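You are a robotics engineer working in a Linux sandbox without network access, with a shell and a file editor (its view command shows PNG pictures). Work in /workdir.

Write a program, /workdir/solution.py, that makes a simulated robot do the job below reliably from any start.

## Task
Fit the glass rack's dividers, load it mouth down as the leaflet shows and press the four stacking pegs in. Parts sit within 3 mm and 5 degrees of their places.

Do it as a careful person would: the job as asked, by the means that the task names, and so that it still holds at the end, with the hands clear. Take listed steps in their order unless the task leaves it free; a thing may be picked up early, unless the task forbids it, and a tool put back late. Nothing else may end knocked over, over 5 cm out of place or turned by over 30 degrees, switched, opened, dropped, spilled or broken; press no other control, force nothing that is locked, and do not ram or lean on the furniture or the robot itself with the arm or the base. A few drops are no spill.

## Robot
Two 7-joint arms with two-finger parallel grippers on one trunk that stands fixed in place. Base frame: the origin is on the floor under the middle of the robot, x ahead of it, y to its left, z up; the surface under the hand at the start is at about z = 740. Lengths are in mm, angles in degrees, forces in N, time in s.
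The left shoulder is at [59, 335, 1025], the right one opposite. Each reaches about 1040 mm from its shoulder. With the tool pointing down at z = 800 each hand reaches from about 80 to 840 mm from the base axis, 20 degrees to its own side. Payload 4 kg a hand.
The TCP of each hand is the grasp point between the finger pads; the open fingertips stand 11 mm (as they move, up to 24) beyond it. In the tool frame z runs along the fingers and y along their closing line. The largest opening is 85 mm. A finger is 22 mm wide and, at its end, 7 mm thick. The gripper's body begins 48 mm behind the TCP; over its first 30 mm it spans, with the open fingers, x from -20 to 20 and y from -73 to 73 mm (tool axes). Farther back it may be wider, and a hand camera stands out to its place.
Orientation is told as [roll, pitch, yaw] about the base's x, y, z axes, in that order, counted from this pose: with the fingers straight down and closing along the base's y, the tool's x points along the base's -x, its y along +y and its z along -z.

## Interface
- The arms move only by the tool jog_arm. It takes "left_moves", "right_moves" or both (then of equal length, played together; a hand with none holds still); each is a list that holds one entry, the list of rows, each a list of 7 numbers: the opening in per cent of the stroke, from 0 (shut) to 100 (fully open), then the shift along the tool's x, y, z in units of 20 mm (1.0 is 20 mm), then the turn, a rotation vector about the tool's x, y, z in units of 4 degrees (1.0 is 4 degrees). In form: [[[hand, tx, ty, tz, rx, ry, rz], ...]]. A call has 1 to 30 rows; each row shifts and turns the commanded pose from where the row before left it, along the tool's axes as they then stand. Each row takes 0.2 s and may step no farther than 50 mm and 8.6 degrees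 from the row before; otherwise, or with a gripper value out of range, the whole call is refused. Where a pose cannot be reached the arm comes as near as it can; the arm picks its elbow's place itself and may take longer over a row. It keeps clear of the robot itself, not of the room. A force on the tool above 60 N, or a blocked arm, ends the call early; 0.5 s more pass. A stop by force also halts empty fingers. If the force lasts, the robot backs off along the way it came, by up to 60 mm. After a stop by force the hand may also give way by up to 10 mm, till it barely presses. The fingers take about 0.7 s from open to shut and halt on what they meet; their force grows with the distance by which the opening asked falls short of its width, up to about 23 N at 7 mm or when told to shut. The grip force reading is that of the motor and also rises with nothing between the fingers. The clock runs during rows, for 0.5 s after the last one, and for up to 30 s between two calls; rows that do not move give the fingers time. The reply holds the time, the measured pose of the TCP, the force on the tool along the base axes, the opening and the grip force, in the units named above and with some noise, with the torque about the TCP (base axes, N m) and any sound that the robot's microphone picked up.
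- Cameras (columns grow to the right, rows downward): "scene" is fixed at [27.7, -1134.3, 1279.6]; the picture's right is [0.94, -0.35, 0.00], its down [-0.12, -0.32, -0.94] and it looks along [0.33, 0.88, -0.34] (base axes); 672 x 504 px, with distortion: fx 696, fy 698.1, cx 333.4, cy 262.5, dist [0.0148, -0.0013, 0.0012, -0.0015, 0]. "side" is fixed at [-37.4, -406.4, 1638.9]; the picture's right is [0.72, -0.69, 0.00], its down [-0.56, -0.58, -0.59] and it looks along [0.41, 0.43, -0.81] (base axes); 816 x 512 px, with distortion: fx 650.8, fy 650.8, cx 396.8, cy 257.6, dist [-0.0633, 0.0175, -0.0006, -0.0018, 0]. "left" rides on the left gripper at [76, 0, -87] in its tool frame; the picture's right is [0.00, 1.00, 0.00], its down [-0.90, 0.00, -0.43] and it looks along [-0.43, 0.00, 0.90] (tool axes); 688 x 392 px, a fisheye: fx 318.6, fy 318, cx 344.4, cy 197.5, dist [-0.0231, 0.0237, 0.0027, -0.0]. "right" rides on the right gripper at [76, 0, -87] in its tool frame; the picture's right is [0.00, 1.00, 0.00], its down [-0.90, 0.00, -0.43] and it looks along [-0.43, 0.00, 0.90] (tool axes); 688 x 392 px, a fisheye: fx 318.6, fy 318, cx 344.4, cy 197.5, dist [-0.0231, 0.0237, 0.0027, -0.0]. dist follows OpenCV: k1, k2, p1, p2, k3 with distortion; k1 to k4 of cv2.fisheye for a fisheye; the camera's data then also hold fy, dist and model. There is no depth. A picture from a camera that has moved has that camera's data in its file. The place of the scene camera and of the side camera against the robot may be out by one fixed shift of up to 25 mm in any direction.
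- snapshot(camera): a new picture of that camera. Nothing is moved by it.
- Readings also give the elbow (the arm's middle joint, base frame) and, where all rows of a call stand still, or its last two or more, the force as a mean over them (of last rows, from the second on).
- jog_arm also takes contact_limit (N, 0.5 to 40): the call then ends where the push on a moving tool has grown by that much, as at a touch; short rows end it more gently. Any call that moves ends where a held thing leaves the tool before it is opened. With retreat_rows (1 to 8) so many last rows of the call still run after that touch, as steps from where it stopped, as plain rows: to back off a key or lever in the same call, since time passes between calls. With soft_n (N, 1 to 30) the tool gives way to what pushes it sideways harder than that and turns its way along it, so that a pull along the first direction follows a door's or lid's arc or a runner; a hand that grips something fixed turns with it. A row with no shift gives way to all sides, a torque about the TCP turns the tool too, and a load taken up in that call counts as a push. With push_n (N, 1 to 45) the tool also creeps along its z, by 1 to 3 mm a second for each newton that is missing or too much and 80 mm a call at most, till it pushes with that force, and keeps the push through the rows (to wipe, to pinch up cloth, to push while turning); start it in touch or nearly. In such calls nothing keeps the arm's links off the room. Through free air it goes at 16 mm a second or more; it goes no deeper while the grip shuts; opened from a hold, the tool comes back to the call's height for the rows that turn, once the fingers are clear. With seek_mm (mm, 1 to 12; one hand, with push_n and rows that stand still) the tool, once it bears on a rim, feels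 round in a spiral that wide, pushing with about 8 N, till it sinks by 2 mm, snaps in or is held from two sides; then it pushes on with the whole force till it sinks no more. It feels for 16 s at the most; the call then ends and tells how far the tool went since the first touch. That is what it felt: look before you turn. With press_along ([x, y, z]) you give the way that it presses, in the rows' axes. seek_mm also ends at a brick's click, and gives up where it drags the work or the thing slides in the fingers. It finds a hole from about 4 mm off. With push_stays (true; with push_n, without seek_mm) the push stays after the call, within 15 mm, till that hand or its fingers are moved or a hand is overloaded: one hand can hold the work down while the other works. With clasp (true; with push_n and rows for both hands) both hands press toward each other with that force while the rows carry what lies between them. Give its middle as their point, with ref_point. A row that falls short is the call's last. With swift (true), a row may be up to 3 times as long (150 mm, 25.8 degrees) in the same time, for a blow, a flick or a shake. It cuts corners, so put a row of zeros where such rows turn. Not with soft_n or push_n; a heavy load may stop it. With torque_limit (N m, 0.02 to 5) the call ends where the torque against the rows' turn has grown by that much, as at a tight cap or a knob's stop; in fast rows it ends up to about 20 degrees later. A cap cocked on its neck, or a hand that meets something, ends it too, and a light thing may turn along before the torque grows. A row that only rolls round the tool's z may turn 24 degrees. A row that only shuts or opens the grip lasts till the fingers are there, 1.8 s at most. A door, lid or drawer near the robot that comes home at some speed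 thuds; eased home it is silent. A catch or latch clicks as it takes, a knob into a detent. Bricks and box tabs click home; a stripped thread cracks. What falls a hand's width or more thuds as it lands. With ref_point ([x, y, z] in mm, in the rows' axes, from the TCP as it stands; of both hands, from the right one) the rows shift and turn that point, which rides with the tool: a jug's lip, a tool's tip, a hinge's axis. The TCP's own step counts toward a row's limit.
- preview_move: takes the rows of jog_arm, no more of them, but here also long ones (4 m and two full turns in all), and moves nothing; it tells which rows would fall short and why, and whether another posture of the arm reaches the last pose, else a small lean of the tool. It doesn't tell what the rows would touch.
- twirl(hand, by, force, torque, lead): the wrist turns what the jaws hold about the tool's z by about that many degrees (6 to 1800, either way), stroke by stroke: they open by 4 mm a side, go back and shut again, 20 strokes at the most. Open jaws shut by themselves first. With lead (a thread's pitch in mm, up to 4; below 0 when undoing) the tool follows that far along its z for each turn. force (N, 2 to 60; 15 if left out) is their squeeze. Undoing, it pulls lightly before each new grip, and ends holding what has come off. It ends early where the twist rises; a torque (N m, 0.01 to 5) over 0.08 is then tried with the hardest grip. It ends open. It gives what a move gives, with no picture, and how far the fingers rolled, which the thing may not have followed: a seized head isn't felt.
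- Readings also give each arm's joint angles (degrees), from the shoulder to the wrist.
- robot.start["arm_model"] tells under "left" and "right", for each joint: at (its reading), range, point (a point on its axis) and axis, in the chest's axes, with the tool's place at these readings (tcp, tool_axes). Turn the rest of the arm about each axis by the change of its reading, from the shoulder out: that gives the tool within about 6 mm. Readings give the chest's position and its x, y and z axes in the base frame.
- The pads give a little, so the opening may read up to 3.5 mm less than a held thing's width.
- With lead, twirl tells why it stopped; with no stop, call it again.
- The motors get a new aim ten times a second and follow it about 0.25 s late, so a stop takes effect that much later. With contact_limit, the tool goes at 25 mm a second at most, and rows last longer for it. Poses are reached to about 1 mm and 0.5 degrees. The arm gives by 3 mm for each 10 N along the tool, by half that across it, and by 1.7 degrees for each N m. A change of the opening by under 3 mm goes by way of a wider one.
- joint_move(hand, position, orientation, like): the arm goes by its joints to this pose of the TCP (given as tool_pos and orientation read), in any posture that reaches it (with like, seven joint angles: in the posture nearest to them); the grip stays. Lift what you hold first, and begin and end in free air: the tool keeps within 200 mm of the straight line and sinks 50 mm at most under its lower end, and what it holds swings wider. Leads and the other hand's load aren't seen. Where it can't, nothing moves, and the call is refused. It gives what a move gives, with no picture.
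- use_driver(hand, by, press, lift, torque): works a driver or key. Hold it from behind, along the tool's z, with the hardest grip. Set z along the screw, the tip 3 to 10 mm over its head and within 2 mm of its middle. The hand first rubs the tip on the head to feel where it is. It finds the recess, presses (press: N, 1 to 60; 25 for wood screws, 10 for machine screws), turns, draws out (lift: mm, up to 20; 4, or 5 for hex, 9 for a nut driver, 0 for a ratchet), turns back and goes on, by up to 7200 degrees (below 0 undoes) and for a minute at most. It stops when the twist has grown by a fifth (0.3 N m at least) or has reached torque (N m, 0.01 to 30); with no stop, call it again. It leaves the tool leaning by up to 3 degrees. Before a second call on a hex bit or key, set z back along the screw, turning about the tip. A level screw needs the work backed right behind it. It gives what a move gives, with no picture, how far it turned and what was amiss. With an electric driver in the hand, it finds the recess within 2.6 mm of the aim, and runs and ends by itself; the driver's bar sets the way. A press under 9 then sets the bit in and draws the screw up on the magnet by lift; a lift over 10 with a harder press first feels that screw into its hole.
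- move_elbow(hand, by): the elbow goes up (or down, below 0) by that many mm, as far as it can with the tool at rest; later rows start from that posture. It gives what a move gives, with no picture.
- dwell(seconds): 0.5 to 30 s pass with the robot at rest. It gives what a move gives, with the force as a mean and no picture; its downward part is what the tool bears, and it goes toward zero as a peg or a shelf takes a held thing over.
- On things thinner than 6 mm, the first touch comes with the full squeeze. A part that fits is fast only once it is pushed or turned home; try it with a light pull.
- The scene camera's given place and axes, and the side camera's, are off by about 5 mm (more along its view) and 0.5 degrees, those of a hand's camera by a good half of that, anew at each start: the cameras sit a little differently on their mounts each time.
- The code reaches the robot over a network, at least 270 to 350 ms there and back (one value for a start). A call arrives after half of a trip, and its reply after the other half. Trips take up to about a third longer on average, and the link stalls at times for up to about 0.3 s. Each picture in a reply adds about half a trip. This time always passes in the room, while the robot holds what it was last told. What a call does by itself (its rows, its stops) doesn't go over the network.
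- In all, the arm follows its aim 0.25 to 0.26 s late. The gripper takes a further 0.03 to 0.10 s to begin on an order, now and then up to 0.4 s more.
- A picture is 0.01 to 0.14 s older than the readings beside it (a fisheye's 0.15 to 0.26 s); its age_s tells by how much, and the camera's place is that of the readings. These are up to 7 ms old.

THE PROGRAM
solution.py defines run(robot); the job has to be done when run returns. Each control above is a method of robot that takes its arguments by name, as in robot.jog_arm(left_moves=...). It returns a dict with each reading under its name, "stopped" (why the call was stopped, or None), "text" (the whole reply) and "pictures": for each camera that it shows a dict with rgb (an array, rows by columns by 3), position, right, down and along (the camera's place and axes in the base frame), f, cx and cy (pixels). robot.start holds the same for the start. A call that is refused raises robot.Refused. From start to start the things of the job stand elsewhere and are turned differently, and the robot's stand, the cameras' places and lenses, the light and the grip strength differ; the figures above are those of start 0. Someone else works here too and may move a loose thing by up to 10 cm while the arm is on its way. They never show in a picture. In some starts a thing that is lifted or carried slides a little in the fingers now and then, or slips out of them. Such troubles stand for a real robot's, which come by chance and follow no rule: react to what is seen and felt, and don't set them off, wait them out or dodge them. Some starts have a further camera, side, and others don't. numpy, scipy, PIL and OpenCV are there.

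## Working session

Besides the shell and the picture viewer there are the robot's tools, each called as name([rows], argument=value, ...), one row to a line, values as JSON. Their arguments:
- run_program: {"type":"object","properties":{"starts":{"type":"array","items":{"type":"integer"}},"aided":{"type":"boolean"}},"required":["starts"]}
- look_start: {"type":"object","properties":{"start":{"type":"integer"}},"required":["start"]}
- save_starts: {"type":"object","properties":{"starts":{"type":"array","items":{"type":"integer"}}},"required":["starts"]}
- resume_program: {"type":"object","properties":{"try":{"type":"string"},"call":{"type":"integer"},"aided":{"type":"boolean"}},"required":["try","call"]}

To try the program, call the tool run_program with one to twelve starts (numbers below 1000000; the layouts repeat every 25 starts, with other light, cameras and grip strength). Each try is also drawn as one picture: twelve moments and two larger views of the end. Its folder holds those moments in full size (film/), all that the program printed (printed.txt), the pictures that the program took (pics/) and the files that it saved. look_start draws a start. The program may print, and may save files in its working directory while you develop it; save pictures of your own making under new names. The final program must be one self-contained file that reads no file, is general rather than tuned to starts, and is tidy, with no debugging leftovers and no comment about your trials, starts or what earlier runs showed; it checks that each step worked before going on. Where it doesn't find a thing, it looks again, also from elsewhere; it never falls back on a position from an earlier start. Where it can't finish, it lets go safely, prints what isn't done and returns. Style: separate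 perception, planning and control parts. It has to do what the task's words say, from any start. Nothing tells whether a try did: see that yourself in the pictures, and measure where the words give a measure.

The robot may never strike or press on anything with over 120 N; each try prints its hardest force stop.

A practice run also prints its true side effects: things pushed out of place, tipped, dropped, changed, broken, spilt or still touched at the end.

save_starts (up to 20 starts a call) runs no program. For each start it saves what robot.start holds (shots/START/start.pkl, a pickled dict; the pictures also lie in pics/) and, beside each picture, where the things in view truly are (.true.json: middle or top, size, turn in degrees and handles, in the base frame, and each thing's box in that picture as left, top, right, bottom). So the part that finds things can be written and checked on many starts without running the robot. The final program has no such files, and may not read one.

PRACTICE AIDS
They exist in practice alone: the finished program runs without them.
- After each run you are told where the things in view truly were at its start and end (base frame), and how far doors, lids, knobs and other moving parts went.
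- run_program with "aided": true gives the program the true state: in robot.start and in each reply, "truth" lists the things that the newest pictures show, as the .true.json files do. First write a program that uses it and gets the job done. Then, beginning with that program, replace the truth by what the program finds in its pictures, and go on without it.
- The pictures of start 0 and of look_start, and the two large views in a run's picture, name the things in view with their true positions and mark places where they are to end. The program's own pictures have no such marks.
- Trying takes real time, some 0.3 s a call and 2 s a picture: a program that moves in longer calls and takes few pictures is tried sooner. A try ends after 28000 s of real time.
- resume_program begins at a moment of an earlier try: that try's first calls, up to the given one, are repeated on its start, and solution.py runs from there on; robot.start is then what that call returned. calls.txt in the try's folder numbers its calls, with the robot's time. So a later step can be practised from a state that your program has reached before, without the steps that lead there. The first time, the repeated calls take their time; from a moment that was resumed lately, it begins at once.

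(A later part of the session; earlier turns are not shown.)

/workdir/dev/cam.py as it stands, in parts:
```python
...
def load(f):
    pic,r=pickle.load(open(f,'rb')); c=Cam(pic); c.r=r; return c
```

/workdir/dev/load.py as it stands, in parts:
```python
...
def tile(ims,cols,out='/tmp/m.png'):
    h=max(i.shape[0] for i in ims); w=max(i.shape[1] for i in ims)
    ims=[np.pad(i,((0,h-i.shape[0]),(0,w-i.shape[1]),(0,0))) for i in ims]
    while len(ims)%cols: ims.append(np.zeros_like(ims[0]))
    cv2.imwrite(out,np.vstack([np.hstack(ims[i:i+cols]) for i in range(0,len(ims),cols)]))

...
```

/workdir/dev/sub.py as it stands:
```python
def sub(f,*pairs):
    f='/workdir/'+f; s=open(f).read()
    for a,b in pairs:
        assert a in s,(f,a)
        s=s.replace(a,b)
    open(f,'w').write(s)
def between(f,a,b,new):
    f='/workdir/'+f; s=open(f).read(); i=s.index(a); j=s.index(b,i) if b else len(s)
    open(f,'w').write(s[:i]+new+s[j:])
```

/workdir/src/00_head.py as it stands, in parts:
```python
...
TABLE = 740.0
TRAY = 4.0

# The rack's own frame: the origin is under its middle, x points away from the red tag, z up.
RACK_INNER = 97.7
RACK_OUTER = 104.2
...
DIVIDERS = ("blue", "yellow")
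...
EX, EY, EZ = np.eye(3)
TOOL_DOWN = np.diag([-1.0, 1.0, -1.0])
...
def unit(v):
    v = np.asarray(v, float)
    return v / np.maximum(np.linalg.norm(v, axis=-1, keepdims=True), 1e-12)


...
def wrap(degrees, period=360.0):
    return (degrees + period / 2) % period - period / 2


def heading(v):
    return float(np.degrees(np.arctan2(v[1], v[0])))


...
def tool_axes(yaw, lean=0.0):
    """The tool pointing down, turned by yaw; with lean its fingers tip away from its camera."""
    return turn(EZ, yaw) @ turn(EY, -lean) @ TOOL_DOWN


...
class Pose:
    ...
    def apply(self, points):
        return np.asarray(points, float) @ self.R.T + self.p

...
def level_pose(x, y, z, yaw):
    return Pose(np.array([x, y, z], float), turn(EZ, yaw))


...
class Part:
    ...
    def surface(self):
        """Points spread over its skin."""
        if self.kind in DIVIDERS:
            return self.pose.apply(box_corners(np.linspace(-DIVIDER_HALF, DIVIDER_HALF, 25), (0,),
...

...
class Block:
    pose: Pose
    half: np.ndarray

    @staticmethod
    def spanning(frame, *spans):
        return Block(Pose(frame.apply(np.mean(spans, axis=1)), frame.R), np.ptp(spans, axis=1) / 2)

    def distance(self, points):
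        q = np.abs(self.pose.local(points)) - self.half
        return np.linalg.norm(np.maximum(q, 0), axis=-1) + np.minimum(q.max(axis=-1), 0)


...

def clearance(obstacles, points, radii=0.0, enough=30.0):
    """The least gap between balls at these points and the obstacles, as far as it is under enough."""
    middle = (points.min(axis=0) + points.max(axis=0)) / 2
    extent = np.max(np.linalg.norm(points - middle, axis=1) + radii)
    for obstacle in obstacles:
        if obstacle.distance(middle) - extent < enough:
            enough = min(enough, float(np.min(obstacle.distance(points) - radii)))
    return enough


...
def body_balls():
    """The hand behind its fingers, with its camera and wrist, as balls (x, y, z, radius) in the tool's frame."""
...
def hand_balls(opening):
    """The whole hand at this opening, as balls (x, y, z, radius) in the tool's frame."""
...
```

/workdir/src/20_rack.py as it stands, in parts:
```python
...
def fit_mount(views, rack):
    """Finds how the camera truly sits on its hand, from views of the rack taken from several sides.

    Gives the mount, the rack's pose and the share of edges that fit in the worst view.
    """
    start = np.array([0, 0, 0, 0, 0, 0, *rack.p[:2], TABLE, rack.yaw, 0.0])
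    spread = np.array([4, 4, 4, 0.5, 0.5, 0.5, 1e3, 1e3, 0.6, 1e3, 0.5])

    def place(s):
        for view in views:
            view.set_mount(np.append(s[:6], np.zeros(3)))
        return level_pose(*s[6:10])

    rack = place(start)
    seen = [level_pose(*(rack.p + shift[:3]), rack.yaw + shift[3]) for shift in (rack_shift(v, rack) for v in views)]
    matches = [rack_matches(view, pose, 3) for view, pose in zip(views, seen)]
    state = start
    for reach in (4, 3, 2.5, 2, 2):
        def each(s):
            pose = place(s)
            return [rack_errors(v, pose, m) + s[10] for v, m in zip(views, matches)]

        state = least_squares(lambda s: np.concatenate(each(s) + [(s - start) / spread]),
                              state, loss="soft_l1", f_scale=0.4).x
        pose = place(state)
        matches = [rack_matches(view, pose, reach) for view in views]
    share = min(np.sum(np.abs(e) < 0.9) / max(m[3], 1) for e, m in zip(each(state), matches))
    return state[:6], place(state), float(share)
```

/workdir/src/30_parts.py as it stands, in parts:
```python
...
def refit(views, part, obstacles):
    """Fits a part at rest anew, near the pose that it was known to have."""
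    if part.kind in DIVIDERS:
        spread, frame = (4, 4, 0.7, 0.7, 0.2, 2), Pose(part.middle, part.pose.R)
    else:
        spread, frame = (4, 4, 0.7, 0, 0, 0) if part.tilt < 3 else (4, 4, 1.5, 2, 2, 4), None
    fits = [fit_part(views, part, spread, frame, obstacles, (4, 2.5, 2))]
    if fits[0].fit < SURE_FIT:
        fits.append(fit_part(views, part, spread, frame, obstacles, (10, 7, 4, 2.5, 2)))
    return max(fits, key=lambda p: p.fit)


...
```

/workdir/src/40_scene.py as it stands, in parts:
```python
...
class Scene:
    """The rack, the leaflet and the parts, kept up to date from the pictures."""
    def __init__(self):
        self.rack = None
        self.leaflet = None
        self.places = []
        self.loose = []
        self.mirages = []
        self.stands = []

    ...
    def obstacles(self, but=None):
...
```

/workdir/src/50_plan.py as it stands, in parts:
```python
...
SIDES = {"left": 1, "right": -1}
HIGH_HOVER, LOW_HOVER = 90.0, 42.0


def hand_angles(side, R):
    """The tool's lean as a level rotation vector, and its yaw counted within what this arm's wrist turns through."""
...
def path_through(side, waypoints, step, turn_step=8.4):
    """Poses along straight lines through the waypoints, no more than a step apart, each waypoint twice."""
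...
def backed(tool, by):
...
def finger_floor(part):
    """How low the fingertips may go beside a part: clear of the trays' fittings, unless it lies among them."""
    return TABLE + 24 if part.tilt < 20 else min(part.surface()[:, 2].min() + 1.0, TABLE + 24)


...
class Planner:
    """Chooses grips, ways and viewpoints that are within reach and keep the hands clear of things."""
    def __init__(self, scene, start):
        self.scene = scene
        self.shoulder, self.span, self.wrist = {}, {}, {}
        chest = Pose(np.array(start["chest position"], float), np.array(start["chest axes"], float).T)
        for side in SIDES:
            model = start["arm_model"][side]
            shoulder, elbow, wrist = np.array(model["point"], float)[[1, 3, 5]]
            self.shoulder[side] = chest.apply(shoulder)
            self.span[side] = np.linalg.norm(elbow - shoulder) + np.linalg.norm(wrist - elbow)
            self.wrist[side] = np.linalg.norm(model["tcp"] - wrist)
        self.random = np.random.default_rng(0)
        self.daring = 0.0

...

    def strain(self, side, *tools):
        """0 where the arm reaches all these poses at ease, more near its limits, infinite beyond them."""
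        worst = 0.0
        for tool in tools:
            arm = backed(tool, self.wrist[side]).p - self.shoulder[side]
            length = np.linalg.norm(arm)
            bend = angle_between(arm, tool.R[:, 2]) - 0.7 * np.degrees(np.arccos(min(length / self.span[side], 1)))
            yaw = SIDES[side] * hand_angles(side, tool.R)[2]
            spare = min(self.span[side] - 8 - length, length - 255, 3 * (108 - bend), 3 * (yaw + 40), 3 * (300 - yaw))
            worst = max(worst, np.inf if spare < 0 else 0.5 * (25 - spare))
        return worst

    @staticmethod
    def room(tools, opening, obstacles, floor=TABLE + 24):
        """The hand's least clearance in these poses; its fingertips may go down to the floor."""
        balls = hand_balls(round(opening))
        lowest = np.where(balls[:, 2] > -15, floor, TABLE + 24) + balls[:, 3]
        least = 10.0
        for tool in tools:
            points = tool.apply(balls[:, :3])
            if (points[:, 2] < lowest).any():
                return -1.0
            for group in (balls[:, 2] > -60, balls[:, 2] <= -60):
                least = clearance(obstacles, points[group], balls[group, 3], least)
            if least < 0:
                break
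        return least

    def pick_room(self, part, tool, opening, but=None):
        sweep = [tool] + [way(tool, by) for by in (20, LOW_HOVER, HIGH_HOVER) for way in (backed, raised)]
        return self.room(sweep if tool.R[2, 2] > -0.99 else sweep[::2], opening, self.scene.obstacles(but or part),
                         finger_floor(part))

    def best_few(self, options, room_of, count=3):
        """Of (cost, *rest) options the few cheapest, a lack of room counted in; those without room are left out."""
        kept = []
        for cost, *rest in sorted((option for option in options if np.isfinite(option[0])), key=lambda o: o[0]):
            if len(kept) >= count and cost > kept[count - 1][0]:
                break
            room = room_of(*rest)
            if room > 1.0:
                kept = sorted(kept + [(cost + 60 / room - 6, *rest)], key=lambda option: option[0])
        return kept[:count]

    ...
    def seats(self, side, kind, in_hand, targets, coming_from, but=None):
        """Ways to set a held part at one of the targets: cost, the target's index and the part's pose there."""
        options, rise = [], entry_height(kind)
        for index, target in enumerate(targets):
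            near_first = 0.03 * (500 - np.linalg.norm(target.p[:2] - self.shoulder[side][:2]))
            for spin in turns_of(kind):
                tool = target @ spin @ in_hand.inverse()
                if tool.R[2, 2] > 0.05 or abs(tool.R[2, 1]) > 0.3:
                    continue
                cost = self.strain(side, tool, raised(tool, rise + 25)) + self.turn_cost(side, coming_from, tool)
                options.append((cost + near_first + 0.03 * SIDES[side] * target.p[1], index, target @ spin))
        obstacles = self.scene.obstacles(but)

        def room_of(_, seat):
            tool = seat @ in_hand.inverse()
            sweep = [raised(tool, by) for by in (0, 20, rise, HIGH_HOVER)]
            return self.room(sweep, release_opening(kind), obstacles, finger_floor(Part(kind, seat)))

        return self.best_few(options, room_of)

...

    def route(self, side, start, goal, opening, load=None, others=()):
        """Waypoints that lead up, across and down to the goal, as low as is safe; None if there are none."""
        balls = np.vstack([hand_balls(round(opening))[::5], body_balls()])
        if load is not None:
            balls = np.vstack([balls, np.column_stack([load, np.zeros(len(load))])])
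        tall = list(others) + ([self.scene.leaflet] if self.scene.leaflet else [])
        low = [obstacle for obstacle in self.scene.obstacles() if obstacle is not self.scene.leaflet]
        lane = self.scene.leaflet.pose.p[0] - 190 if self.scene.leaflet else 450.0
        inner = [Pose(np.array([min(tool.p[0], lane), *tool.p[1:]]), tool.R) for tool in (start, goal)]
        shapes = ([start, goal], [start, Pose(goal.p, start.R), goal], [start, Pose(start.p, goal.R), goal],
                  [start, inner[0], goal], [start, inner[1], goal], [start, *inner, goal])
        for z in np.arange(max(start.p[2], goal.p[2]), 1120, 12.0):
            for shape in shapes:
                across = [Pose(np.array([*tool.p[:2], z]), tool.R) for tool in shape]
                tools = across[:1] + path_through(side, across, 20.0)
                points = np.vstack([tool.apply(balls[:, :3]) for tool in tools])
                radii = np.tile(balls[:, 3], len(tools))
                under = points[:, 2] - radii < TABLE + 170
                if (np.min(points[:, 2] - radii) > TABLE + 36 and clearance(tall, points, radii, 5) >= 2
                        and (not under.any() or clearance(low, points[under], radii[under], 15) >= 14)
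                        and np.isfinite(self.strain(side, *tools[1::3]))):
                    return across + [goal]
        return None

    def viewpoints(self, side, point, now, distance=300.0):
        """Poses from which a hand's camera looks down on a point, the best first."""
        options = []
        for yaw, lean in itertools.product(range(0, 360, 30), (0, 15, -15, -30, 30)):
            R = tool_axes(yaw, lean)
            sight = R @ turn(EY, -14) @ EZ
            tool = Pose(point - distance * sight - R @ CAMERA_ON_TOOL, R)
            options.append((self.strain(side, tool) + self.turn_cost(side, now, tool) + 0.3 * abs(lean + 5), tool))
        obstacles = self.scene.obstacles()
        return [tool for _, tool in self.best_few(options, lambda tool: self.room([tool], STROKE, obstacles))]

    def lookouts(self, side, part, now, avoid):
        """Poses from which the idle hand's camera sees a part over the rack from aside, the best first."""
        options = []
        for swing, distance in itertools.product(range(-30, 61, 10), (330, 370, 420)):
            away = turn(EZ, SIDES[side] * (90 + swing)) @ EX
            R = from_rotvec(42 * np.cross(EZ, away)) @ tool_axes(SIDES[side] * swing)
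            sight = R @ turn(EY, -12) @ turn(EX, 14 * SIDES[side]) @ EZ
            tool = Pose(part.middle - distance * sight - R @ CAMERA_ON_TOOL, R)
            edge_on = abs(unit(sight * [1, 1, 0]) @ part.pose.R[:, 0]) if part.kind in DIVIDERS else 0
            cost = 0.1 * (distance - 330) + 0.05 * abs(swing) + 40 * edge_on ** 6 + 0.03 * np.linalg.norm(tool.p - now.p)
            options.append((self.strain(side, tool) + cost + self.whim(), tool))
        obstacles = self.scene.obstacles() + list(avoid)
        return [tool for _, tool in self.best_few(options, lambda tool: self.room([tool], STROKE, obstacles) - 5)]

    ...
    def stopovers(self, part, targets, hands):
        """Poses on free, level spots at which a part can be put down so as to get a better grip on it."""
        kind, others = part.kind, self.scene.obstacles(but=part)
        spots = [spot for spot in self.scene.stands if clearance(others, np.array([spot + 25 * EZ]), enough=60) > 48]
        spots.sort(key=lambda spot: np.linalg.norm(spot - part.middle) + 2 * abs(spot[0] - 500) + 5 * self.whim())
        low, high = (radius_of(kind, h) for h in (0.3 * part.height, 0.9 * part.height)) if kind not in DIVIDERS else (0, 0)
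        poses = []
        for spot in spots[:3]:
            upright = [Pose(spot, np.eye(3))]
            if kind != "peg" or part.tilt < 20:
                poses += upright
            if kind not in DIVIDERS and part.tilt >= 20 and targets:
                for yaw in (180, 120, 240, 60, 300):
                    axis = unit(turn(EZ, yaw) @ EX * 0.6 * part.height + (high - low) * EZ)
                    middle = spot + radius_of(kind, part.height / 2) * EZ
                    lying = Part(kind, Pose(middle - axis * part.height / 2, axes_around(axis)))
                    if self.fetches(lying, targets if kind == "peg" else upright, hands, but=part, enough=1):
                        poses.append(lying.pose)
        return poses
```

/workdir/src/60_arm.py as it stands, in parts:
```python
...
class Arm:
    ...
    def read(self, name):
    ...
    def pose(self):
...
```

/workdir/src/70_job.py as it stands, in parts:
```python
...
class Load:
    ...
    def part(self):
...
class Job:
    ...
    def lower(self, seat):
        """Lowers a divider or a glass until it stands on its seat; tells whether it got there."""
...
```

```bash
cd /workdir; cp -r src /tmp/src_010; python3 - <<'E'
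exec(open('dev/sub.py').read())
sub('src/20_rack.py',("    for reach in (4, 3, 2.5, 2, 2):\n        def each","    for reach in (3, 2.5, 2, 2):\n        def each"))
sub('src/00_head.py',("TRAY = 4.0\n","TRAY = 4.0\nTRAY_RIM = 12.0\nCLIP_TOP = 25.0\n"),
("def clearance(obstacles",'''def tray_fittings(dividers):
    """The clips in which the dividers stand on their tray, and the row of peg sockets beyond the outer yellow one."""
    blocks = [Block.spanning(divider.pose, (x - 7, x + 7), (-4.5, 4.5), (-TRAY, CLIP_TOP - TRAY - 1))
              for divider in dividers for x in (-70, 70)]
    if sorted(divider.kind for divider in dividers) == sorted(2 * DIVIDERS):
        blue, yellow = (np.mean([d.pose.p for d in dividers if d.kind == kind], axis=0) for kind in DIVIDERS)
        row = level_pose(*(blue + yellow)[:2] / 2, TABLE, heading(blue - yellow))
        blocks += [Block.spanning(row, (-160, -145), (y - 7.5, y + 7.5), (0, 19)) for y in (-90, -30, 30, 90)]
    return blocks


def clearance(obstacles'''))
sub('src/30_parts.py',("(4, 4, 0.7, 0, 0, 0) if part.tilt < 3 else (4, 4, 1.5, 2, 2, 4), None",
 "(4, 4, 0.7, 0, 0, 0) if part.tilt < 3 else (4, 4, 0.4 * len(views) ** 1.5, 2, 2, 4), None"))
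sub('src/40_scene.py',("        self.places = []\n        self.loose","        self.fittings = []\n        self.places = []\n        self.loose"))
sub('src/50_plan.py',
('''    """How low the fingertips may go beside a part: clear of the trays' fittings, unless it lies among them."""
    return TABLE + 24 if part.tilt < 20 else min(part.surface()[:, 2].min() + 1.0, TABLE + 24)''',
'''    """How low the fingertips may go beside a part: clear of the trays' rims, unless it lies lower."""
    return TABLE + TRAY_RIM if part.tilt < 20 else min(part.surface()[:, 2].min() + 1.0, TABLE + TRAY_RIM)'''),
("HIGH_HOVER, LOW_HOVER = 90.0, 42.0\n","HIGH_HOVER, LOW_HOVER = 90.0, 42.0\nELBOW_SWINGS = np.radians([[20.0], [35.0], [50.0]])\n"),
("self.shoulder, self.span, self.wrist = {}, {}, {}","self.shoulder, self.bones = {}, {}"),
('''            self.span[side] = np.linalg.norm(elbow - shoulder) + np.linalg.norm(wrist - elbow)
            self.wrist[side] = np.linalg.norm(model["tcp"] - wrist)
''','''            self.bones[side] = np.linalg.norm([elbow - shoulder, wrist - elbow, model["tcp"] - wrist], axis=1)
'''),
("floor=TABLE + 24):","floor=TABLE + TRAY_RIM):"),
("floor, TABLE + 24) + balls","floor, TABLE + TRAY_RIM + 4) + balls"),
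('''        return self.room(sweep if tool.R[2, 2] > -0.99 else sweep[::2], opening, self.scene.obstacles(but or part),
                         finger_floor(part))''',
'''        return self.room(sweep if tool.R[2, 2] > -0.99 else sweep[::2], opening,
                         self.scene.obstacles(but or part) + self.scene.fittings, finger_floor(part))'''),
("        obstacles = self.scene.obstacles(but)\n","        obstacles = self.scene.obstacles(but) + self.scene.fittings\n"),
("self.scene.obstacles(but=part)\n        spots","self.scene.obstacles(but=part) + self.scene.fittings\n        spots"),
("np.array([spot + 25 * EZ]), enough=60) > 48]","np.array([spot + 15 * EZ]), enough=60) > 44]"),
)
between('src/50_plan.py','    def strain(','    @staticmethod\n    def room','''    def spare(self, side, tool):
        """How far a pose is from the nearest of the arm's limits, in mm or thirds of a degree; the elbow may swing."""
        (upper, fore, hand), sign = self.bones[side], SIDES[side]
        arm = backed(tool, hand).p - self.shoulder[side]
        length = np.linalg.norm(arm)
        stretch = min(upper + fore - 8 - length, 0.4 * (length - 270))
        if stretch < 0:
            return stretch
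        along, ahead = arm / length, (upper ** 2 - fore ** 2 + length ** 2) / (2 * length)
        up = unit(EZ - along[2] * along)
        swings = np.cos(ELBOW_SWINGS) * up + sign * np.sin(ELBOW_SWINGS) * np.cross(up, along)
        forearm = unit(arm - ahead * along - np.sqrt(upper ** 2 - ahead ** 2) * swings) @ tool.R
        bend = np.degrees(np.arccos(forearm[:, 2]))
        yaw = sign * hand_angles(side, tool.R)[2]
        roll = yaw + wrap(sign * np.degrees(np.arctan2(forearm[:, 1], -forearm[:, 0])) - yaw)
        lift = np.degrees(np.arcsin(along[2]) + np.arccos(ahead / upper))
        wrist = np.minimum.reduce([112 - bend, 0.5 * (bend - 8), roll - 3, 357 - roll]).max()
        return min(stretch, 3 * min(wrist, 92 - lift, yaw + 42, 305 - yaw))

    def strain(self, side, *tools):
        """0 where the arm reaches all these poses at ease, more near its limits, infinite beyond them."""
        spare = min(self.spare(side, tool) for tool in tools)
        return np.inf if spare < 0 else max(0.0, 0.4 * (36 - spare))

''')
between('src/50_plan.py','    def route(','    def viewpoints','''    def route(self, side, start, goal, opening, load=None, others=()):
        """Waypoints that lead up, across and down to the goal by a short, safe way; None if there are none."""
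        balls = np.vstack([hand_balls(round(opening))[::5], body_balls()])
        if load is not None:
            balls = np.vstack([balls, np.column_stack([load, np.zeros(len(load))])])
        tall = list(others) + ([self.scene.leaflet] if self.scene.leaflet else [])
        low = [obstacle for obstacle in self.scene.obstacles() if obstacle is not self.scene.leaflet]

        def gaps(*tools):
            """The room beyond the safe margins: beside the tall things, and over the table and the low ones."""
            points = np.vstack([tool.apply(balls[:, :3]) for tool in tools])
            radii = np.tile(balls[:, 3], len(tools))
            over, under = np.min(points[:, 2] - radii) - TABLE - CLIP_TOP - 12, points[:, 2] - radii < TABLE + 190
            if over > 0 and under.any():
                over = clearance(low, points[under], radii[under], 15) - 14
            return clearance(tall, points, radii, 12) - 8, over

        def column(end, tight):
            free = []
            for tool in (raised(end, by) for by in np.arange(0, 300, 10)):
                beside, over = gaps(tool)
                if beside < tight or self.spare(side, tool) < min(0, self.spare(side, end) - 8):
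                    break
                free += [tool] * bool(over > 0)
            return free[:1] + free[1:14:3]

        def free(a, b):
            if (id(a), id(b)) not in tried:
                tools = [a] + path_through(side, [a, b], 15.0)
                beside, over = gaps(*tools)
                leaving, arriving = any(a is tool for tool in exits), any(b is tool for tool in entries)
                tried[id(a), id(b)] = (over > -1 and beside >= min(tight_start * leaving, tight_goal * arriving)
                                       and min(self.spare(side, tool) for tool in tools[::3]) >= least_spare)
            return tried[id(a), id(b)]

        def length(way):
            points = np.array([tool.p for tool in (start, *way, goal)])
            return np.linalg.norm(np.diff(points, axis=0), axis=1).sum() + 0.5 * points[:, 2].max() + 15 * len(way)

        tight_start, tight_goal = min(0, gaps(start)[0] - 1), np.clip(gaps(goal)[0] - 1, -8, 0)
        least_spare = min(0, self.spare(side, start) - 8)
        exits, entries, tried = column(start, tight_start), column(goal, tight_goal), {}
        if not exits or not entries:
            return None
        detours = [()] + [(via,) for via in self.vias(side, exits[0], entries[0]) if min(gaps(via)) > 0]
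        for way in sorted(((a, *detour, b) for a in exits for b in entries for detour in detours), key=length):
            if all(free(a, b) for a, b in zip(way, way[1:])):
                return [*way, goal]
        return None

    def vias(self, side, a, b):
        """Poses by way of which the hand might get from one pose to another."""
        yaw = (hand_angles(side, a.R)[2] + hand_angles(side, b.R)[2]) / 2
        spots = [point + shift for point in (a.p, (a.p + b.p) / 2, b.p)
                 for shift in (0, -130 * EX, 130 * SIDES[side] * EY, 130 * (SIDES[side] * EY - EX))]
        poses = [Pose(np.array([*spot[:2], z]), R) for spot in spots for R in (a.R, b.R, tool_axes(yaw))
                 for z in (max(a.p[2], b.p[2]), max(min(a.p[2], b.p[2]) + 80, TABLE + 230))]
        return [pose for pose in poses if self.spare(side, pose) > 0]

''')
sub('src/50_plan.py',("range(-30, 61, 10), (330, 370, 420)","range(-40, 61, 10), (330, 370, 420)"),
("            if len(kept) >= count and cost","            if len(kept) >= count and cost"))
E
cat > /tmp/s.py <<'E'
exec(open('/workdir/dev/load.py').read())
D=np.load('/tmp/j.npy'); _,i=np.unique(np.round(D[:,[0,2,3,4,5]]/3),axis=0,return_index=True); D=D[np.sort(i)]
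st=pickle.load(open('shots/0/start.pkl','rb')); P=Planner(Scene(),st)
sp=np.array([P.spare('left' if d[2]>0 else 'right',Pose(d[3:6],d[6:15].reshape(3,3))) for d in D])
print(np.percentile(sp,(0,1,5,10,25,50)),(sp<0).sum(),len(sp))
for d,x in list(zip(D[sp<0],sp[sp<0]))[::3]:
    side='left' if d[2]>0 else 'right'; print(d[:3],d[3:6].round(),hand_angles(side,d[6:15].reshape(3,3)).round(),d[15:22].round(),round(x))
t=time.time(); [P.spare('left',Pose(np.array([500,200,900.]),TOOL_DOWN)) for _ in range(1000)]; print(time.time()-t)
for p in ([420,450,1040],[450,450,1030],[460,460,1020]): print(P.spare('left',Pose(np.array(p,float),TOOL_DOWN)),P.spare('left',Pose(np.array(p,float),tool_axes(20))))
E
python3 /tmp/s.py
```

```text
[-376.45 -309.44 -249.82 -210.65 -143.09   12.12] 593 1281
[0. 1. 1.] [ 513.  178. 1015.] [ 0. -0.  0.] [-10.  32. -49.  80.  24.  79. 141.] -111
[0. 3. 1.] [418. 105. 962.] [ 0. -0.  0.] [ -1.  28. -49.  97.  23.  66. 126.] -163
[ 0. 11.  1.] [ 420.  446. 1040.] [ 0. -0.  0.] [-66.  23. -68.  94.  21.  78. 175.] -10
[ 0. 13. -1.] [341. -10. 935.] [  0. -22.  -0.] [ 26.  24. -48. 113.  50.  54.  77.] -316
[ 0. 20.  1.] [560.  -8. 963.] [0. 0. 0.] [ 15.  53. -51.  54.  38.  87. 126.] -143
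[ 0. 47. -1.] [ 308. -214.  865.] [-0. -0. 30.] [-30.  41. -82. 131.  52.  56. 125.] -94
[ 0. 52. -1.] [ 407. -297.  911.] [ 0. -0. 30.] [-47.  45. -84. 114.  48.  69. 152.] -9
[ 0. 56. -1.] [426.  56. 915.] [ 0.  0. 23.] [ 16.  52. -63.  78.  46.  77. 124.] -125
[ 0. 64. -1.] [ 407. -213.  911.] [ 0.  0. 30.] [-30.  41. -77. 111.  45.  66. 145.] -47
[ 0. 68. -1.] [482. -18. 914.] [-0.  0. 24.] [  6.  51. -63.  80.  46.  77. 133.] -96
[ 0. 74. -1.] [417. -12. 914.] [ 0.  0. 23.] [  6.  46. -64.  90.  43.  71. 126.] -120
[ 0. 82. -1.] [ 508. -211.  910.] [ 0. -0. 30.] [-23.  48. -69.  94.  47.  72. 155.] -22
[ 0. 86. -1.] [475. -84. 914.] [ 0. -0. 23.] [ -4.  47. -64.  90.  44.  72. 136.] -86
[ 0. 90. -1.] [411. -76. 894.] [ 0.  0. 23.] [ -3.  43. -64. 101.  43.  64. 128.] -111
[ 0. 98. -1.] [342. -68. 914.] [ 0. -1. 23.] [ -3.  38. -72. 109.  42.  63. 118.] -142
[  0. 128.   1.] [322. 108. 924.] [  1.  -1. 249.] [  19.   16.  -28.  115.   11.   52. -121.] -66
[  0. 134.   1.] [345. 110. 940.] [ 0. -0.  0.] [-12.  34. -75. 110.  36.  65. 103.] -191
[10.  1.  1.] [ 447.  109. 1039.] [-0. -0.  0.] [  2.  24. -41.  83.  16.  78. 136.] -146
[10.  3.  1.] [506. 111. 962.] [-0. -0.  0.] [  3.  35. -38.  82.  22.  71. 136.] -136
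[10. 11.  1.] [ 420.  448. 1038.] [ 0. -0.  0.] [-66.  23. -68.  95.  22.  77. 175.] -9
[10. 13. -1.] [430.  -5. 934.] [ -0. -22.   0.] [  99.   68.  108.  106.  -69.   79. -167.] -275
[11.  2.  1.] [ 420.   60. 1041.] [ 0. -0.  0.] [ 16.  23. -32.  82.  12.  78. 132.] -166
[11.  4.  1.] [528.  11. 933.] [ 0. -0.  0.] [ 20.  43. -28.  69.  19.  73. 133.] -153
[11. 11. -1.] [ 519. -104.  962.] [ 0. -0.  0.] [ -4.  43. -57.  78.  36.  78. 126.] -134
[11. 33.  1.] [518. -20. 870.] [0. 0. 2.] [ 14.  55. -51.  71.  42.  73. 114.] -171
[11. 41.  1.] [505.  44. 891.] [ 0. -0.  1.] [  5.  49. -54.  81.  41.  70. 116.] -162
[11. 49. -1.] [ 554. -291.  911.] [ -0.  -0. -60.] [-22.  40. -44.  87.  30.  65.  92.] -256
[11. 56. -1.] [ 653. -374.  864.] [  0.   0. -60.] [-24.  55. -44.  66.  37.  72. 102.] -217
[11. 67. -1.] [ 653. -293.  911.] [  0.  -0. -60.] [-17.  53. -47.  63.  37.  78.  94.] -238
[11. 74. -1.] [ 453. -373.  863.] [ -0.  -0. -60.] [-40.  36. -50. 110.  36.  51.  92.] -250
[11. 81. -1.] [582.  79. 894.] [  0.  -0. -59.] [ 26.  62. -43.  42.  37.  85.  68.] -323
[11. 95. -1.] [586. -54. 913.] [  0.  -0. -29.] [  7.  54. -50.  63.  39.  79. 100.] -215
[11. 99.  1.] [412. -99. 864.] [-0. -0.  1.] [ 25.  54. -53.  77.  43.  70.  99.] -212
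[ 11. 103.  -1.] [593. -87. 957.] [ 41.  -7. -10.] [-32.  63. -81.  89.  37.  47. 129.] -9
[ 11. 107.   1.] [623. 123. 925.] [-0.  1.  1.] [ -1.  57. -57.  58.  44.  85. 134.] -107
[ 11. 111.   1.] [406. 118. 866.] [-0.  0.  1.] [ -8.  42. -61. 108.  44.  57. 105.] -182
[ 2.  1. -1.] [ 420. -451. 1041.] [ 0. -0.  0.] [-70.  29. -79.  94.  29.  81. 168.] -7
[2. 4. 1.] [532.  24. 932.] [ 0. -0.  0.] [ 16.  44. -35.  70.  25.  73. 130.] -150
[ 2. 11. -1.] [516. -96. 963.] [ 0. -0.  0.] [ -3.  44. -58.  78.  37.  78. 124.] -137
[ 2. 17. -1.] [ 420. -437. 1041.] [ 0.  0. -0.] [-65.  22. -67.  95.  20.  77. 175.] -14
[ 2. 20.  1.] [526.  21. 934.] [ 0. -0. -0.] [  9.  49. -53.  70.  38.  78. 121.] -151
[ 2. 28. -1.] [525.  26. 934.] [-0.  0.  0.] [ 16.  51. -49.  63.  37.  80. 120.] -158
[ 2. 54.  1.] [579. 352. 839.] [ -0.  -1. 269.] [  5.  40.  13.  89. -11.  51. -78.] -165
[ 2. 61. -1.] [582.  90. 894.] [ 0. -0.  1.] [ 26.  65. -49.  38.  43.  88. 126.] -145
[ 2. 66. -1.] [ 506. -246.  864.] [0. 0. 0.] [-24.  45. -57.  99.  43.  60. 132.] -107
[ 2. 71. -1.] [ 606. -332.  911.] [ 0. -0.  0.] [-27.  50. -56.  76.  42.  75. 151.] -55
[ 2. 75. -1.] [ 577. -330.  859.] [  0.  -0. -45.] [-25.  47. -45.  86.  36.  62. 107.] -201
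[ 2. 80. -1.] [ 505. -166.  911.] [  0.  -0. -30.] [-10.  40. -51.  92.  34.  65. 101.] -217
[ 2. 84. -1.] [516.  87. 914.] [  0.   1. -29.] [ 25.  55. -44.  55.  35.  81.  90.] -254
[ 2. 88. -1.] [516.  23. 893.] [  0.  -0. -29.] [ 17.  51. -45.  70.  35.  72.  90.] -251
[ 2. 93. -1.] [ 404. -330.  863.] [  0.   0. -30.] [-38.  31. -53. 119.  34.  46. 114.] -187
[ 2. 98. -1.] [ 607. -167.  911.] [  0.   0. -30.] [ -5.  50. -46.  69.  35.  75. 111.] -190
[  2. 111.  -1.] [ 504. -332.  864.] [  0.   0. -60.] [-30.  40. -47. 101.  35.  55.  89.] -257
[26.  1.  1.] [ 509.  189. 1012.] [ 0. -0.  0.] [ -7.  29. -39.  82.  18.  76. 147.] -109
[26.  2. -1.] [ 422. -452. 1040.] [ 0. -0.  0.] [-69.  27. -75.  94.  26.  80. 171.] -7
[26.  5.  1.] [478.  -3. 936.] [ -0. -22.  -0.] [ 32.  29. -23.  97.  38.  48. 105.] -254
[26. 12. -1.] [569.   0. 933.] [ 0. -0.  0.] [ 13.  55. -52.  57.  40.  84. 125.] -141
[26. 19. -1.] [ 419. -451. 1038.] [ 0. -0. -0.] [-67.  23. -69.  95.  22.  77. 175.] -8
[26. 44. -1.] [ 446. -195.  912.] [0. 0. 0.] [-18.  34. -56. 104.  32.  60. 130.] -132
[26. 48. -1.] [626.  -1. 916.] [ 0. -1.  0.] [ 17.  60. -44.  44.  38.  86. 134.] -125
[26. 52. -1.] [626. -67. 893.] [0. 0. 0.] [  8.  57. -44.  56.  36.  79. 136.] -116
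[26. 57. -1.] [ 644. -363.  864.] [ 0. -0.  0.] [-24.  55. -46.  69.  38.  71. 159.] -43
[26. 62. -1.] [ 548. -196.  912.] [-0.  0. -0.] [-12.  43. -49.  85.  34.  68. 138.] -108
[26. 66. -1.] [559.  66. 915.] [-0.  1.  0.] [ 25.  58. -42.  48.  34.  85. 126.] -151
[26. 70. -1.] [ 647. -280.  911.] [ 0. -0.  0.] [-15.  51. -44.  65.  34.  76. 154.] -62
[26. 73. -1.] [559.  -1. 894.] [  0.  -0. -15.] [ 16.  52. -39.  64.  31.  73. 113.] -193
[26. 78. -1.] [ 445. -358.  864.] [  0.   0. -15.] [-34.  31. -41. 112.  28.  47. 142.] -121
[26. 85.  1.] [ 420.  446. 1041.] [ 0. -0.  0.] [-71.  33. -85.  94.  33.  84. 162.] -10
[26. 87. -1.] [ 648. -197.  863.] [0. 0. 0.] [ -8.  59. -52.  64.  44.  76. 142.] -87
[26. 92. -1.] [ 447. -275.  914.] [-0.  0.  0.] [-33.  34. -60. 107.  34.  60. 139.] -101
[26. 96. -1.] [494.  -0. 914.] [ 0. -0.  0.] [ 12.  48. -51.  76.  37.  73. 116.] -166
[ 26. 100.  -1.] [495. -68. 895.] [ 0. -0.  0.] [  3.  45. -51.  86.  37.  67. 120.] -156
[ 26. 106.   1.] [ 420.  449. 1042.] [0. 0. 0.] [-71.  36. -89.  94.  36.  87. 159.] -8
[ 26. 119.   1.] [371.  67. 880.] [ 0. -0.  0.] [  1.  40. -60. 107.  41.  58. 101.] -202
[ 26. 123.   1.] [ 454. -109.  928.] [-0.  2.  0.] [ 26.  54. -53.  61.  39.  82. 109.] -186
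[ 26. 127.   1.] [ 663. -109.  867.] [ -4. -15. -15.] [ 25.  67. -50.  42.  55.  72. 137.] -112
[3. 2. 1.] [ 419.   60. 1039.] [0. 0. 0.] [ -0.  32. -63.  82.  29.  83. 117.] -167
[3. 4. 1.] [464.  56. 933.] [ 0. -0.  0.] [  2.  42. -57.  86.  36.  71. 116.] -164
[ 3. 12. -1.] [468.  56. 933.] [ 0. -0.  0.] [ 19.  50. -55.  69.  40.  79. 110.] -180
[ 3. 38.  1.] [539. 364. 838.] [ -0.  -1. 267.] [  2.  36.  10.  98.  -8.  46. -76.] -162
[ 3. 45. -1.] [524. 120. 895.] [ 0. -0. -0.] [ 29.  61. -48.  48.  41.  84. 117.] -170
[ 3. 50. -1.] [ 445. -232.  858.] [ 0.  0. -0.] [-22.  38. -54. 110.  39.  52. 128.] -130
[ 3. 55. -1.] [ 542. -318.  913.] [-0. -0.  0.] [-30.  42. -55.  90.  37.  68. 148.] -70
[ 3. 59. -1.] [523. -13. 916.] [  0.   0. -31.] [ 14.  47. -42.  71.  31.  73.  94.] -246
[ 3. 67. -1.] [ 546. -236.  911.] [ -0.   0. -60.] [-12.  38. -38.  87.  25.  63.  88.] -276
[ 3. 80. -1.] [ 549. -152.  863.] [  0.   0. -60.] [ -5.  47. -45.  85.  35.  63.  73.] -302
[ 3. 97.  1.] [304. 147. 878.] [ 0. -0.  0.] [-13.  31. -68. 125.  39.  50. 100.] -209
[  3. 101.   1.] [567. -54. 925.] [-0.  1. -0.] [ 21.  60. -52.  46.  42.  89. 125.] -145
[  3. 105.   1.] [348. -53. 866.] [-1. -0. -0.] [ 22.  46. -54.  94.  41.  61.  93.] -229
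[  3. 109.  -1.] [539. -47. 958.] [ 41.  -7. -10.] [-31.  59. -81.  99.  40.  39. 120.] -10
[  3. 113.   1.] [567. 162. 926.] [-0.  1. -1.] [-10.  49. -58.  76.  41.  77. 133.] -107
[  3. 117.   1.] [349. 164. 864.] [ 0. -0. -0.] [-14.  34. -61. 121.  41.  49. 107.] -190
[  3. 123.  -1.] [ 419. -422. 1039.] [0. 0. 0.] [-67.  43. -98.  96.  42.  92. 148.] -19
[  3. 129.  -1.] [ 421. -425. 1037.] [ 0. -0. -0.] [ -65.   50. -105.   96.   48.   98.  141.] -20
[  3. 134.   1.] [372. 164. 941.] [-0. -0. -0.] [-24.  35. -78. 111.  38.  66. 111.] -162
[4. 1. 1.] [ 374.   39. 1019.] [ 0. -0.  0.] [ 24.  20. -26.  89.   9.  73. 129.] -188
[4. 5. 1.] [ 484. -100.  937.] [ -0. -22.   0.] [ 48.  37. -11.  80.  31.  54. 108.] -252
[ 4. 12. -1.] [ 573. -100.  930.] [ 0. -0.  0.] [ -4.  56. -68.  69.  51.  85. 123.] -123
[ 4. 35.  1.] [ 519. -140.  888.] [-0.  0. 10.] [ 28.  67. -63.  44.  55.  89. 103.] -201
[ 4. 43. -1.] [ 455. -308.  908.] [ 0.  0. -0.] [-40.  39. -68. 106.  41.  64. 137.] -87
[ 4. 47. -1.] [618. -24. 912.] [-0. -1. -5.] [ 12.  60. -52.  50.  44.  85. 125.] -142
[ 4. 51. -1.] [632. -91. 894.] [  0.  -0. -50.] [  5.  56. -44.  57.  36.  78.  88.] -262
[ 4. 55. -1.] [ 659. -476.  908.] [ -0.   0. -45.] [-33.  58. -54.  56.  44.  83. 126.] -138
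[ 4. 59. -1.] [ 643. -154.  913.] [  0.   0. -50.] [ -3.  56. -50.  58.  40.  82.  92.] -243
[ 4. 63. -1.] [554. -34. 896.] [ -0.  -0. -50.] [  8.  53. -50.  70.  40.  74.  73.] -295
[ 4. 68. -1.] [ 655. -394.  863.] [ -0.  -0. -45.] [-28.  58. -52.  66.  44.  75. 115.] -168
[ 4. 71. -1.] [ 601. -379.  861.] [  0.   0. -45.] [-31.  53. -52.  80.  42.  68. 110.] -180
[  4. 100.   1.] [745. 204. 852.] [ -2. -15.  -8.] [-12.  65. -61.  62.  62.  66. 145.] -65
[  4. 102.   1.] [682. 200. 813.] [13. -8. 60.] [  0.  62. -44.  65.  57.  72.  72.] -311
[  4. 112.  -1.] [442. -13. 864.] [-0.  0. -5.] [  7.  52. -61.  90.  48.  68.  97.] -201
[  4. 116.  -1.] [ 525. -141.  956.] [ 32. -27. -40.] [-43.  37. -70. 120.  50.  13.  83.] -36
[  4. 120.   1.] [652.  26. 925.] [-0.  0. -4.] [ 13.  66. -62.  36.  54.  95. 140.] -98
[  4. 124.   1.] [ 686. -183.  866.] [-10. -29. -20.] [ 28.  70. -55.  47.  75.  61. 127.] -141
[  4. 129.   1.] [ 420.  400. 1040.] [-0.  0. -0.] [-66.  38. -93.  96.  38.  87. 150.] -30
[5. 1. 1.] [ 506.  197. 1030.] [ 0. -0.  0.] [ -8.  27. -39.  80.  17.  78. 149.] -106
[5. 3. 1.] [563.  64. 963.] [ 0. -0.  0.] [ 11.  44. -36.  65.  25.  79. 136.] -131
[ 5. 11.  1.] [ 418.  424. 1039.] [ 0. -0.  0.] [-63.  20. -64.  96.  18.  76. 175.] -20
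[ 5. 12. -1.] [575. -51. 934.] [ 0. -0.  0.] [  4.  55. -61.  63.  46.  84. 124.] -132
[ 5. 35.  1.] [554. -89. 892.] [ 0. -2. -1.] [ 25.  60. -46.  51.  41.  81. 121.] -161
[ 5. 45. -1.] [ 455. -253.  910.] [-0.  0. -0.] [-28.  35. -60. 105.  35.  61. 135.] -110
[ 5. 49. -1.] [633.  11. 914.] [-0.  0. -0.] [ 20.  63. -45.  36.  39.  90. 135.] -123
[ 5. 53. -1.] [ 555. -338.  912.] [ 0. -0. -0.] [-31.  43. -54.  87.  36.  68. 151.] -60
[ 5. 55. -1.] [ 579. -322.  861.] [ -0.  -0. -15.] [-25.  48. -46.  86.  37.  63. 136.] -113
[ 5. 58. -1.] [633. -55. 911.] [ -0.   0. -15.] [ 11.  57. -43.  50.  35.  83. 122.] -161
[ 5. 61. -1.] [ 654. -422.  860.] [ -0.   0. -15.] [-28.  56. -44.  65.  38.  72. 151.] -69
[ 5. 66. -1.] [ 556. -256.  911.] [  0.  -0. -15.] [-18.  41. -46.  86.  31.  66. 131.] -133
[ 5. 70. -1.] [568.  10. 914.] [ -0.  -0. -15.] [ 18.  54. -42.  57.  33.  80. 112.] -191
[ 5. 74. -1.] [567. -57. 896.] [  0.  -0. -16.] [  8.  50. -42.  69.  33.  72. 115.] -183
[ 5. 79. -1.] [ 454. -418.  862.] [ -0.   0. -15.] [-43.  34. -44. 109.  32.  49. 148.] -94
[ 5. 84. -1.] [ 657. -258.  911.] [  0.  -0. -60.] [ -6.  49. -30.  61.  24.  74.  99.] -246
[  5. 105.   1.] [418. 208. 883.] [-0.  0.  0.] [-22.  36. -60. 112.  38.  55. 123.] -142
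[  5. 109.   1.] [ 457. -162.  926.] [-0.  1. -0.] [ 35.  58. -47.  48.  37.  86. 112.] -187
[6. 2. 1.] [ 423.   59. 1039.] [ 0. -0.  0.] [171. -44.  93.  84.  44.  92. 105.] -166
[ 6.  9. -1.] [520. -76. 960.] [ 0. -0.  0.] [ -1.  46. -60.  76.  40.  80. 122.] -140
[ 6. 25.  1.] [553.  48. 868.] [-17.  -0. 269.] [ 166.  -59.  112.   86.   46.   59. -146.] -116
[ 6. 30.  1.] [631. 356. 839.] [ -0.  -0. 270.] [ 147.  -61.  118.   78.   54.   73. -121.] -184
[ 6. 37.  1.] [571. 356. 888.] [ -1.   0. 270.] [ 138.  -71.   86.   88.   71.   94. -137.] -173
[ 6. 45. -1.] [ 418. -428. 1039.] [ 0.  0. -0.] [-69.  30. -83.  95.  30.  82. 163.] -17
[ 6. 53. -1.] [ 418. -430. 1041.] [-0. -0. -0.] [-70.  30. -83.  95.  30.  82. 163.] -17
[ 6. 60. -1.] [ 420. -432. 1039.] [-0. -0. -0.] [-69.  31. -83.  95.  31.  82. 163.] -16
[ 6. 66. -1.] [584. 134. 957.] [42.  0.  0.] [  0.  60. -63.  68.  22.  46. 137.] -53
[ 6. 78. -1.] [586. 132. 956.] [42. -0. -0.] [  0.  60. -63.  69.  22.  46. 137.] -54
[ 6. 86.  1.] [312. -11. 954.] [ 13.  -7. 240.] [102.  38.  65.  94. -20.  72. -94.] -62
[7. 1. 1.] [ 532.  111. 1022.] [ 0. -0.  0.] [  9.  33. -30.  70.  16.  81. 143.] -124
[7. 5. 1.] [354. -59. 936.] [ -0. -22.   0.] [ 56.  25. -12. 102.  34.  50.  92.] -309
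[ 7. 12. -1.] [440. -48. 933.] [ 0. -0.  0.] [  1.  43. -63.  90.  40.  72. 109.] -173
[ 7. 35.  1.] [432. -81. 890.] [-1. -1. 11.] [ 24.  49. -48.  76.  37.  69.  94.] -234
[ 7. 43. -1.] [ 405. -260.  912.] [-0. -0. -0.] [-36.  34. -70. 114.  38.  59. 128.] -120
[ 7. 47. -1.] [482.  30. 913.] [-0.  0. 26.] [ 13.  53. -60.  72.  45.  79. 135.] -95
[ 7. 55. -1.] [ 604. -427.  909.] [-0.  0.  0.] [-42.  68. -88.  73.  68.  94. 148.] -24
[ 7. 59. -1.] [511. -99. 914.] [  0.  -0. -48.] [ -9.  57. -77.  84.  55.  82.  62.] -287
[ 7. 63. -1.] [420.  18. 894.] [ -0.   0. -49.] [  8.  56. -73.  87.  54.  78.  45.] -341
[ 7. 68. -1.] [ 606. -344.  863.] [ -0.  -0. -45.] [-34.  65. -77.  79.  63.  83.  94.] -192
[ 7. 73. -1.] [ 406. -429.  911.] [  0.  -0. -45.] [-67.  52. -91. 112.  55.  77.  93.] -170
[ 7. 77. -1.] [ 445. -112.  914.] [  1.   0. -49.] [-12.  49. -75.  97.  48.  73.  58.] -301
[ 7. 85. -1.] [ 404. -344.  911.] [ -0.   0. -45.] [-54.  49. -89. 115.  52.  74.  80.] -213
[ 7. 92. -1.] [ 505. -427.  863.] [  0.  -0. -45.] [-53.  62. -81.  99.  63.  78.  95.] -175
[ 7. 98.  1.] [624.  48. 830.] [-0.  0. -0.] [  7.  65. -54.  58.  49.  77. 128.] -124
[  7. 103.   1.] [348. 149. 881.] [ 0. -0.  0.] [-14.  35. -67. 119.  41.  54. 105.] -189
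[  7. 107.   1.] [ 348. -176.  928.] [-0.  1. -4.] [ 37.  53. -55.  64.  40.  81. 100.] -212
[  7. 114.  -1.] [ 370. -174.  938.] [ 0. -0. -0.] [-27.  42. -87. 112.  44.  72. 104.] -158
[  7. 117.   1.] [516.  79. 866.] [ 0.  0. -4.] [ -4.  57. -66.  84.  53.  74. 115.] -139
[  7. 124.  -1.] [519.  80. 954.] [-0.  0. -4.] [ 21.  61. -70.  51.  55.  94. 108.] -176
[  7. 129.   1.] [306.  38. 865.] [-0.  0. -4.] [  8.  41. -64. 113.  45.  56.  90.] -225
[  7. 138.   1.] [328.  36. 941.] [-0.  0.  0.] [  1.  40. -75. 103.  41.  70.  92.] -214
[  7. 143.   1.] [ 419.  425. 1041.] [-0.  0.  0.] [-68.  41. -96.  95.  40.  90. 150.] -19
[  7. 149.   1.] [327.  39. 939.] [ 0. -0. -0.] [  2.  38. -72. 104.  39.  68.  94.] -214
[8. 1. 1.] [ 461.  288. 1021.] [ 0. -0.  0.] [134. -48.  81.  96.  47.  93. 126.] -81
[8. 3. 1.] [461. 211. 961.] [ 0. -0.  0.] [146. -50.  89. 100.  50.  84. 115.] -117
[8. 5. 1.] [384.  94. 935.] [ -0. -22.   0.] [168. -33.  97. 123.  64.  62.  76.] -288
[ 8. 13. -1.] [386.  98. 934.] [ -0. -22.  -0.] [ 37.  38. -44.  91.  53.  64.  81.] -293
[ 8. 48. -1.] [ 505. -194.  864.] [-0. -0.  0.] [154. -60. 101. 100.  61.  76. 113.] -125
[ 8. 53. -1.] [ 406. -110.  856.] [ 0. -0.  0.] [165. -55. 101. 111.  60.  70.  93.] -183
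[ 8. 96. -1.] [ 405. -112.  858.] [0. 0. 0.] [164. -56. 100. 111.  60.  70.  93.] -180
[  8. 121.  -1.] [ 407. -109.  855.] [ 0. -0.  0.] [165. -57.  99. 111.  61.  72.  92.] -182
[  8. 156.  -1.] [ 403. -110.  856.] [-0.  0.  0.] [165. -58.  97. 111.  62.  73.  90.] -184
[  8. 187.  -1.] [ 407. -109.  906.] [-0.  0. -0.] [163. -55.  92. 107.  56.  79.  94.] -173
[  8. 304.  -1.] [ 406. -110.  861.] [ 0. -0.  0.] [164. -58.  96. 111.  62.  74.  91.] -182
[  8. 345.  -1.] [ 410. -111.  857.] [ 0.  0. -0.] [164. -58.  97. 110.  62.  73.  92.] -179
[  8. 421.   1.] [631. 394. 914.] [-0.  0.  0.] [-35.  67. -85.  67.  67.  95. 148.] -32
[  8. 425.   1.] [384.  42. 915.] [-0. -1.  4.] [ -2.  54. -84.  99.  56.  80.  84.] -210
[  8. 429.   1.] [693. 493. 856.] [-29.  -2.  93.] [-39.  78. -70.  31.  38.  93.  95.] -223
[  8. 435.   1.] [281. 341. 975.] [-32. -27.  40.] [-116.   65. -121.  140.   34.   50.  116.] -4
[9. 1. 1.] [ 490.  234. 1036.] [ 0. -0.  0.] [-13.  23. -38.  84.  15.  77. 154.] -95
[9. 3. 1.] [522. 187. 962.] [ 0. -0.  0.] [ -6.  33. -37.  85.  20.  69. 145.] -112
[9. 5. 1.] [446.  65. 934.] [  0. -22.   0.] [ 28.  21. -22. 110.  38.  41. 106.] -265
[ 9. 13. -1.] [445.  67. 935.] [  0. -22.   0.] [ 30.  37. -42.  90.  52.  61.  90.] -269
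[ 9. 49. -1.] [ 455. -161.  911.] [ 0. -0. -0.] [ -9.  33. -48. 100.  28.  59. 130.] -142
[ 9. 53. -1.] [589.  66. 914.] [-0. -1.  1.] [ 26.  60. -39.  40.  34.  87. 131.] -140
[ 9. 57. -1.] [588.  -1. 896.] [ 1. -0.  1.] [ 16.  55. -40.  57.  33.  77. 132.] -135
[ 9. 62. -1.] [ 661. -339.  862.] [ 13.   7. -60.] [-19.  59. -32.  52.  14.  81. 116.] -191
[  9. 105.   1.] [625. 174. 864.] [  8. -13.  31.] [-12.  66. -77.  82.  79.  84.  82.] -249
[  9. 109.   1.] [408. 431. 882.] [-0.  0. 30.] [-64.  65. -97. 114.  64.  86.  99.] -130
[  9. 113.   1.] [635. -39. 928.] [-1.  1. 16.] [ 22.  70. -73.  24.  65. 101. 118.] -169
[  9. 117.   1.] [418. -48. 863.] [-0.  0. 17.] [ 12.  64. -78.  85.  63.  81.  72.] -253
[  9. 122.   1.] [471. 546. 829.] [-0. -0. 15.] [-68.  73. -89.  99.  73.  86. 135.] -43
[  9. 127.   1.] [529. 128. 986.] [ 0. -0. 30.] [-12.  54. -83.  76.  54.  93.  88.] -212
[  9. 131.   1.] [435. 170. 942.] [0. 0. 0.] [-24.  54. -91. 101.  54.  84. 104.] -141
0.08209013938903809
-7.765530838193428 -67.76553083819334
-10.317008983934386 -70.31700898393439
-7.437749111979656 -67.43774911197966
```

```bash
cd /workdir; sed -i 's/np.arctan2(forearm\[:, 1\], -forearm\[:, 0\])/np.arctan2(-forearm[:, 1], -forearm[:, 0])/' src/50_plan.py; sed -i 's/\[::3\]:/[::3][:14]:/' /tmp/s.py; python3 /tmp/s.py
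```

```text
[-49.06 -31.     4.02  18.81  38.12  67.69] 46 1281
[ 0. 40. -1.] [ 499. -183.  960.] [36. 21. 30.] [-36.  73. -93.  78.  34.  86. 166.] -34
[  0. 124.  -1.] [435. -70. 958.] [37. 21. 30.] [-29.  70. -91.  92.  32.  69. 154.] 0
[11. 97. -1.] [ 490. -293.  958.] [39. 14. 20.] [-52.  72. -91.  83.  31.  85. 169.] -41
[ 2. 98.  1.] [495. 295. 972.] [-41.   7. -10.] [-57.  67. -90.  87.  28.  77. 164.] -19
[ 26. 105.  -1.] [ 502. -279.  897.] [42.  0.  0.] [-59.  69. -82.  98.  31.  58. 159.] -3
[ 3. 43.  1.] [533. 330. 976.] [-42.  -0.  -0.] [-59.  63. -82.  83.  22.  73. 166.] -7
[  3. 121.   1.] [359. 374. 927.] [-42.   0.   0.] [-85.  71. -95. 112.  31.  70. 161.] -37
[  3. 139.  -1.] [ 356. -264.  928.] [42. -0. -0.] [ -71.   81. -108.  124.   48.   65.  128.] -1
[ 4. 82.  1.] [571. 151. 970.] [-39.  14. -20.] [-30.  73. -92.  68.  36.  84. 161.] -10
[ 5. 66.  1.] [613. 216. 974.] [-41.   7. -10.] [-35.  66. -76.  64.  21.  79. 169.] -4
[ 6. 85.  1.] [313. 472. 955.] [ 13.  -7. 240.] [103.   8. 133. 132.   2.  40. -32.] -5
[ 7. 97. -1.] [ 359. -385.  957.] [42. -0.  0.] [ -76.   92. -124.  109.   47.   94.  134.] -38
[  7. 121.   1.] [527. 289. 929.] [-42.  -0.   0.] [-57.  74. -91.  91.  37.  69. 152.] -1
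[  7. 154.  -1.] [ 358. -386.  926.] [42. -0.  0.] [ -83.   85. -109.  111.   43.   83.  147.] -41
0.08358478546142578
37.70760305158184 37.70760305158184
50.14359196524447 50.14359196524447
54.78701598365936 56.23781588812872
```

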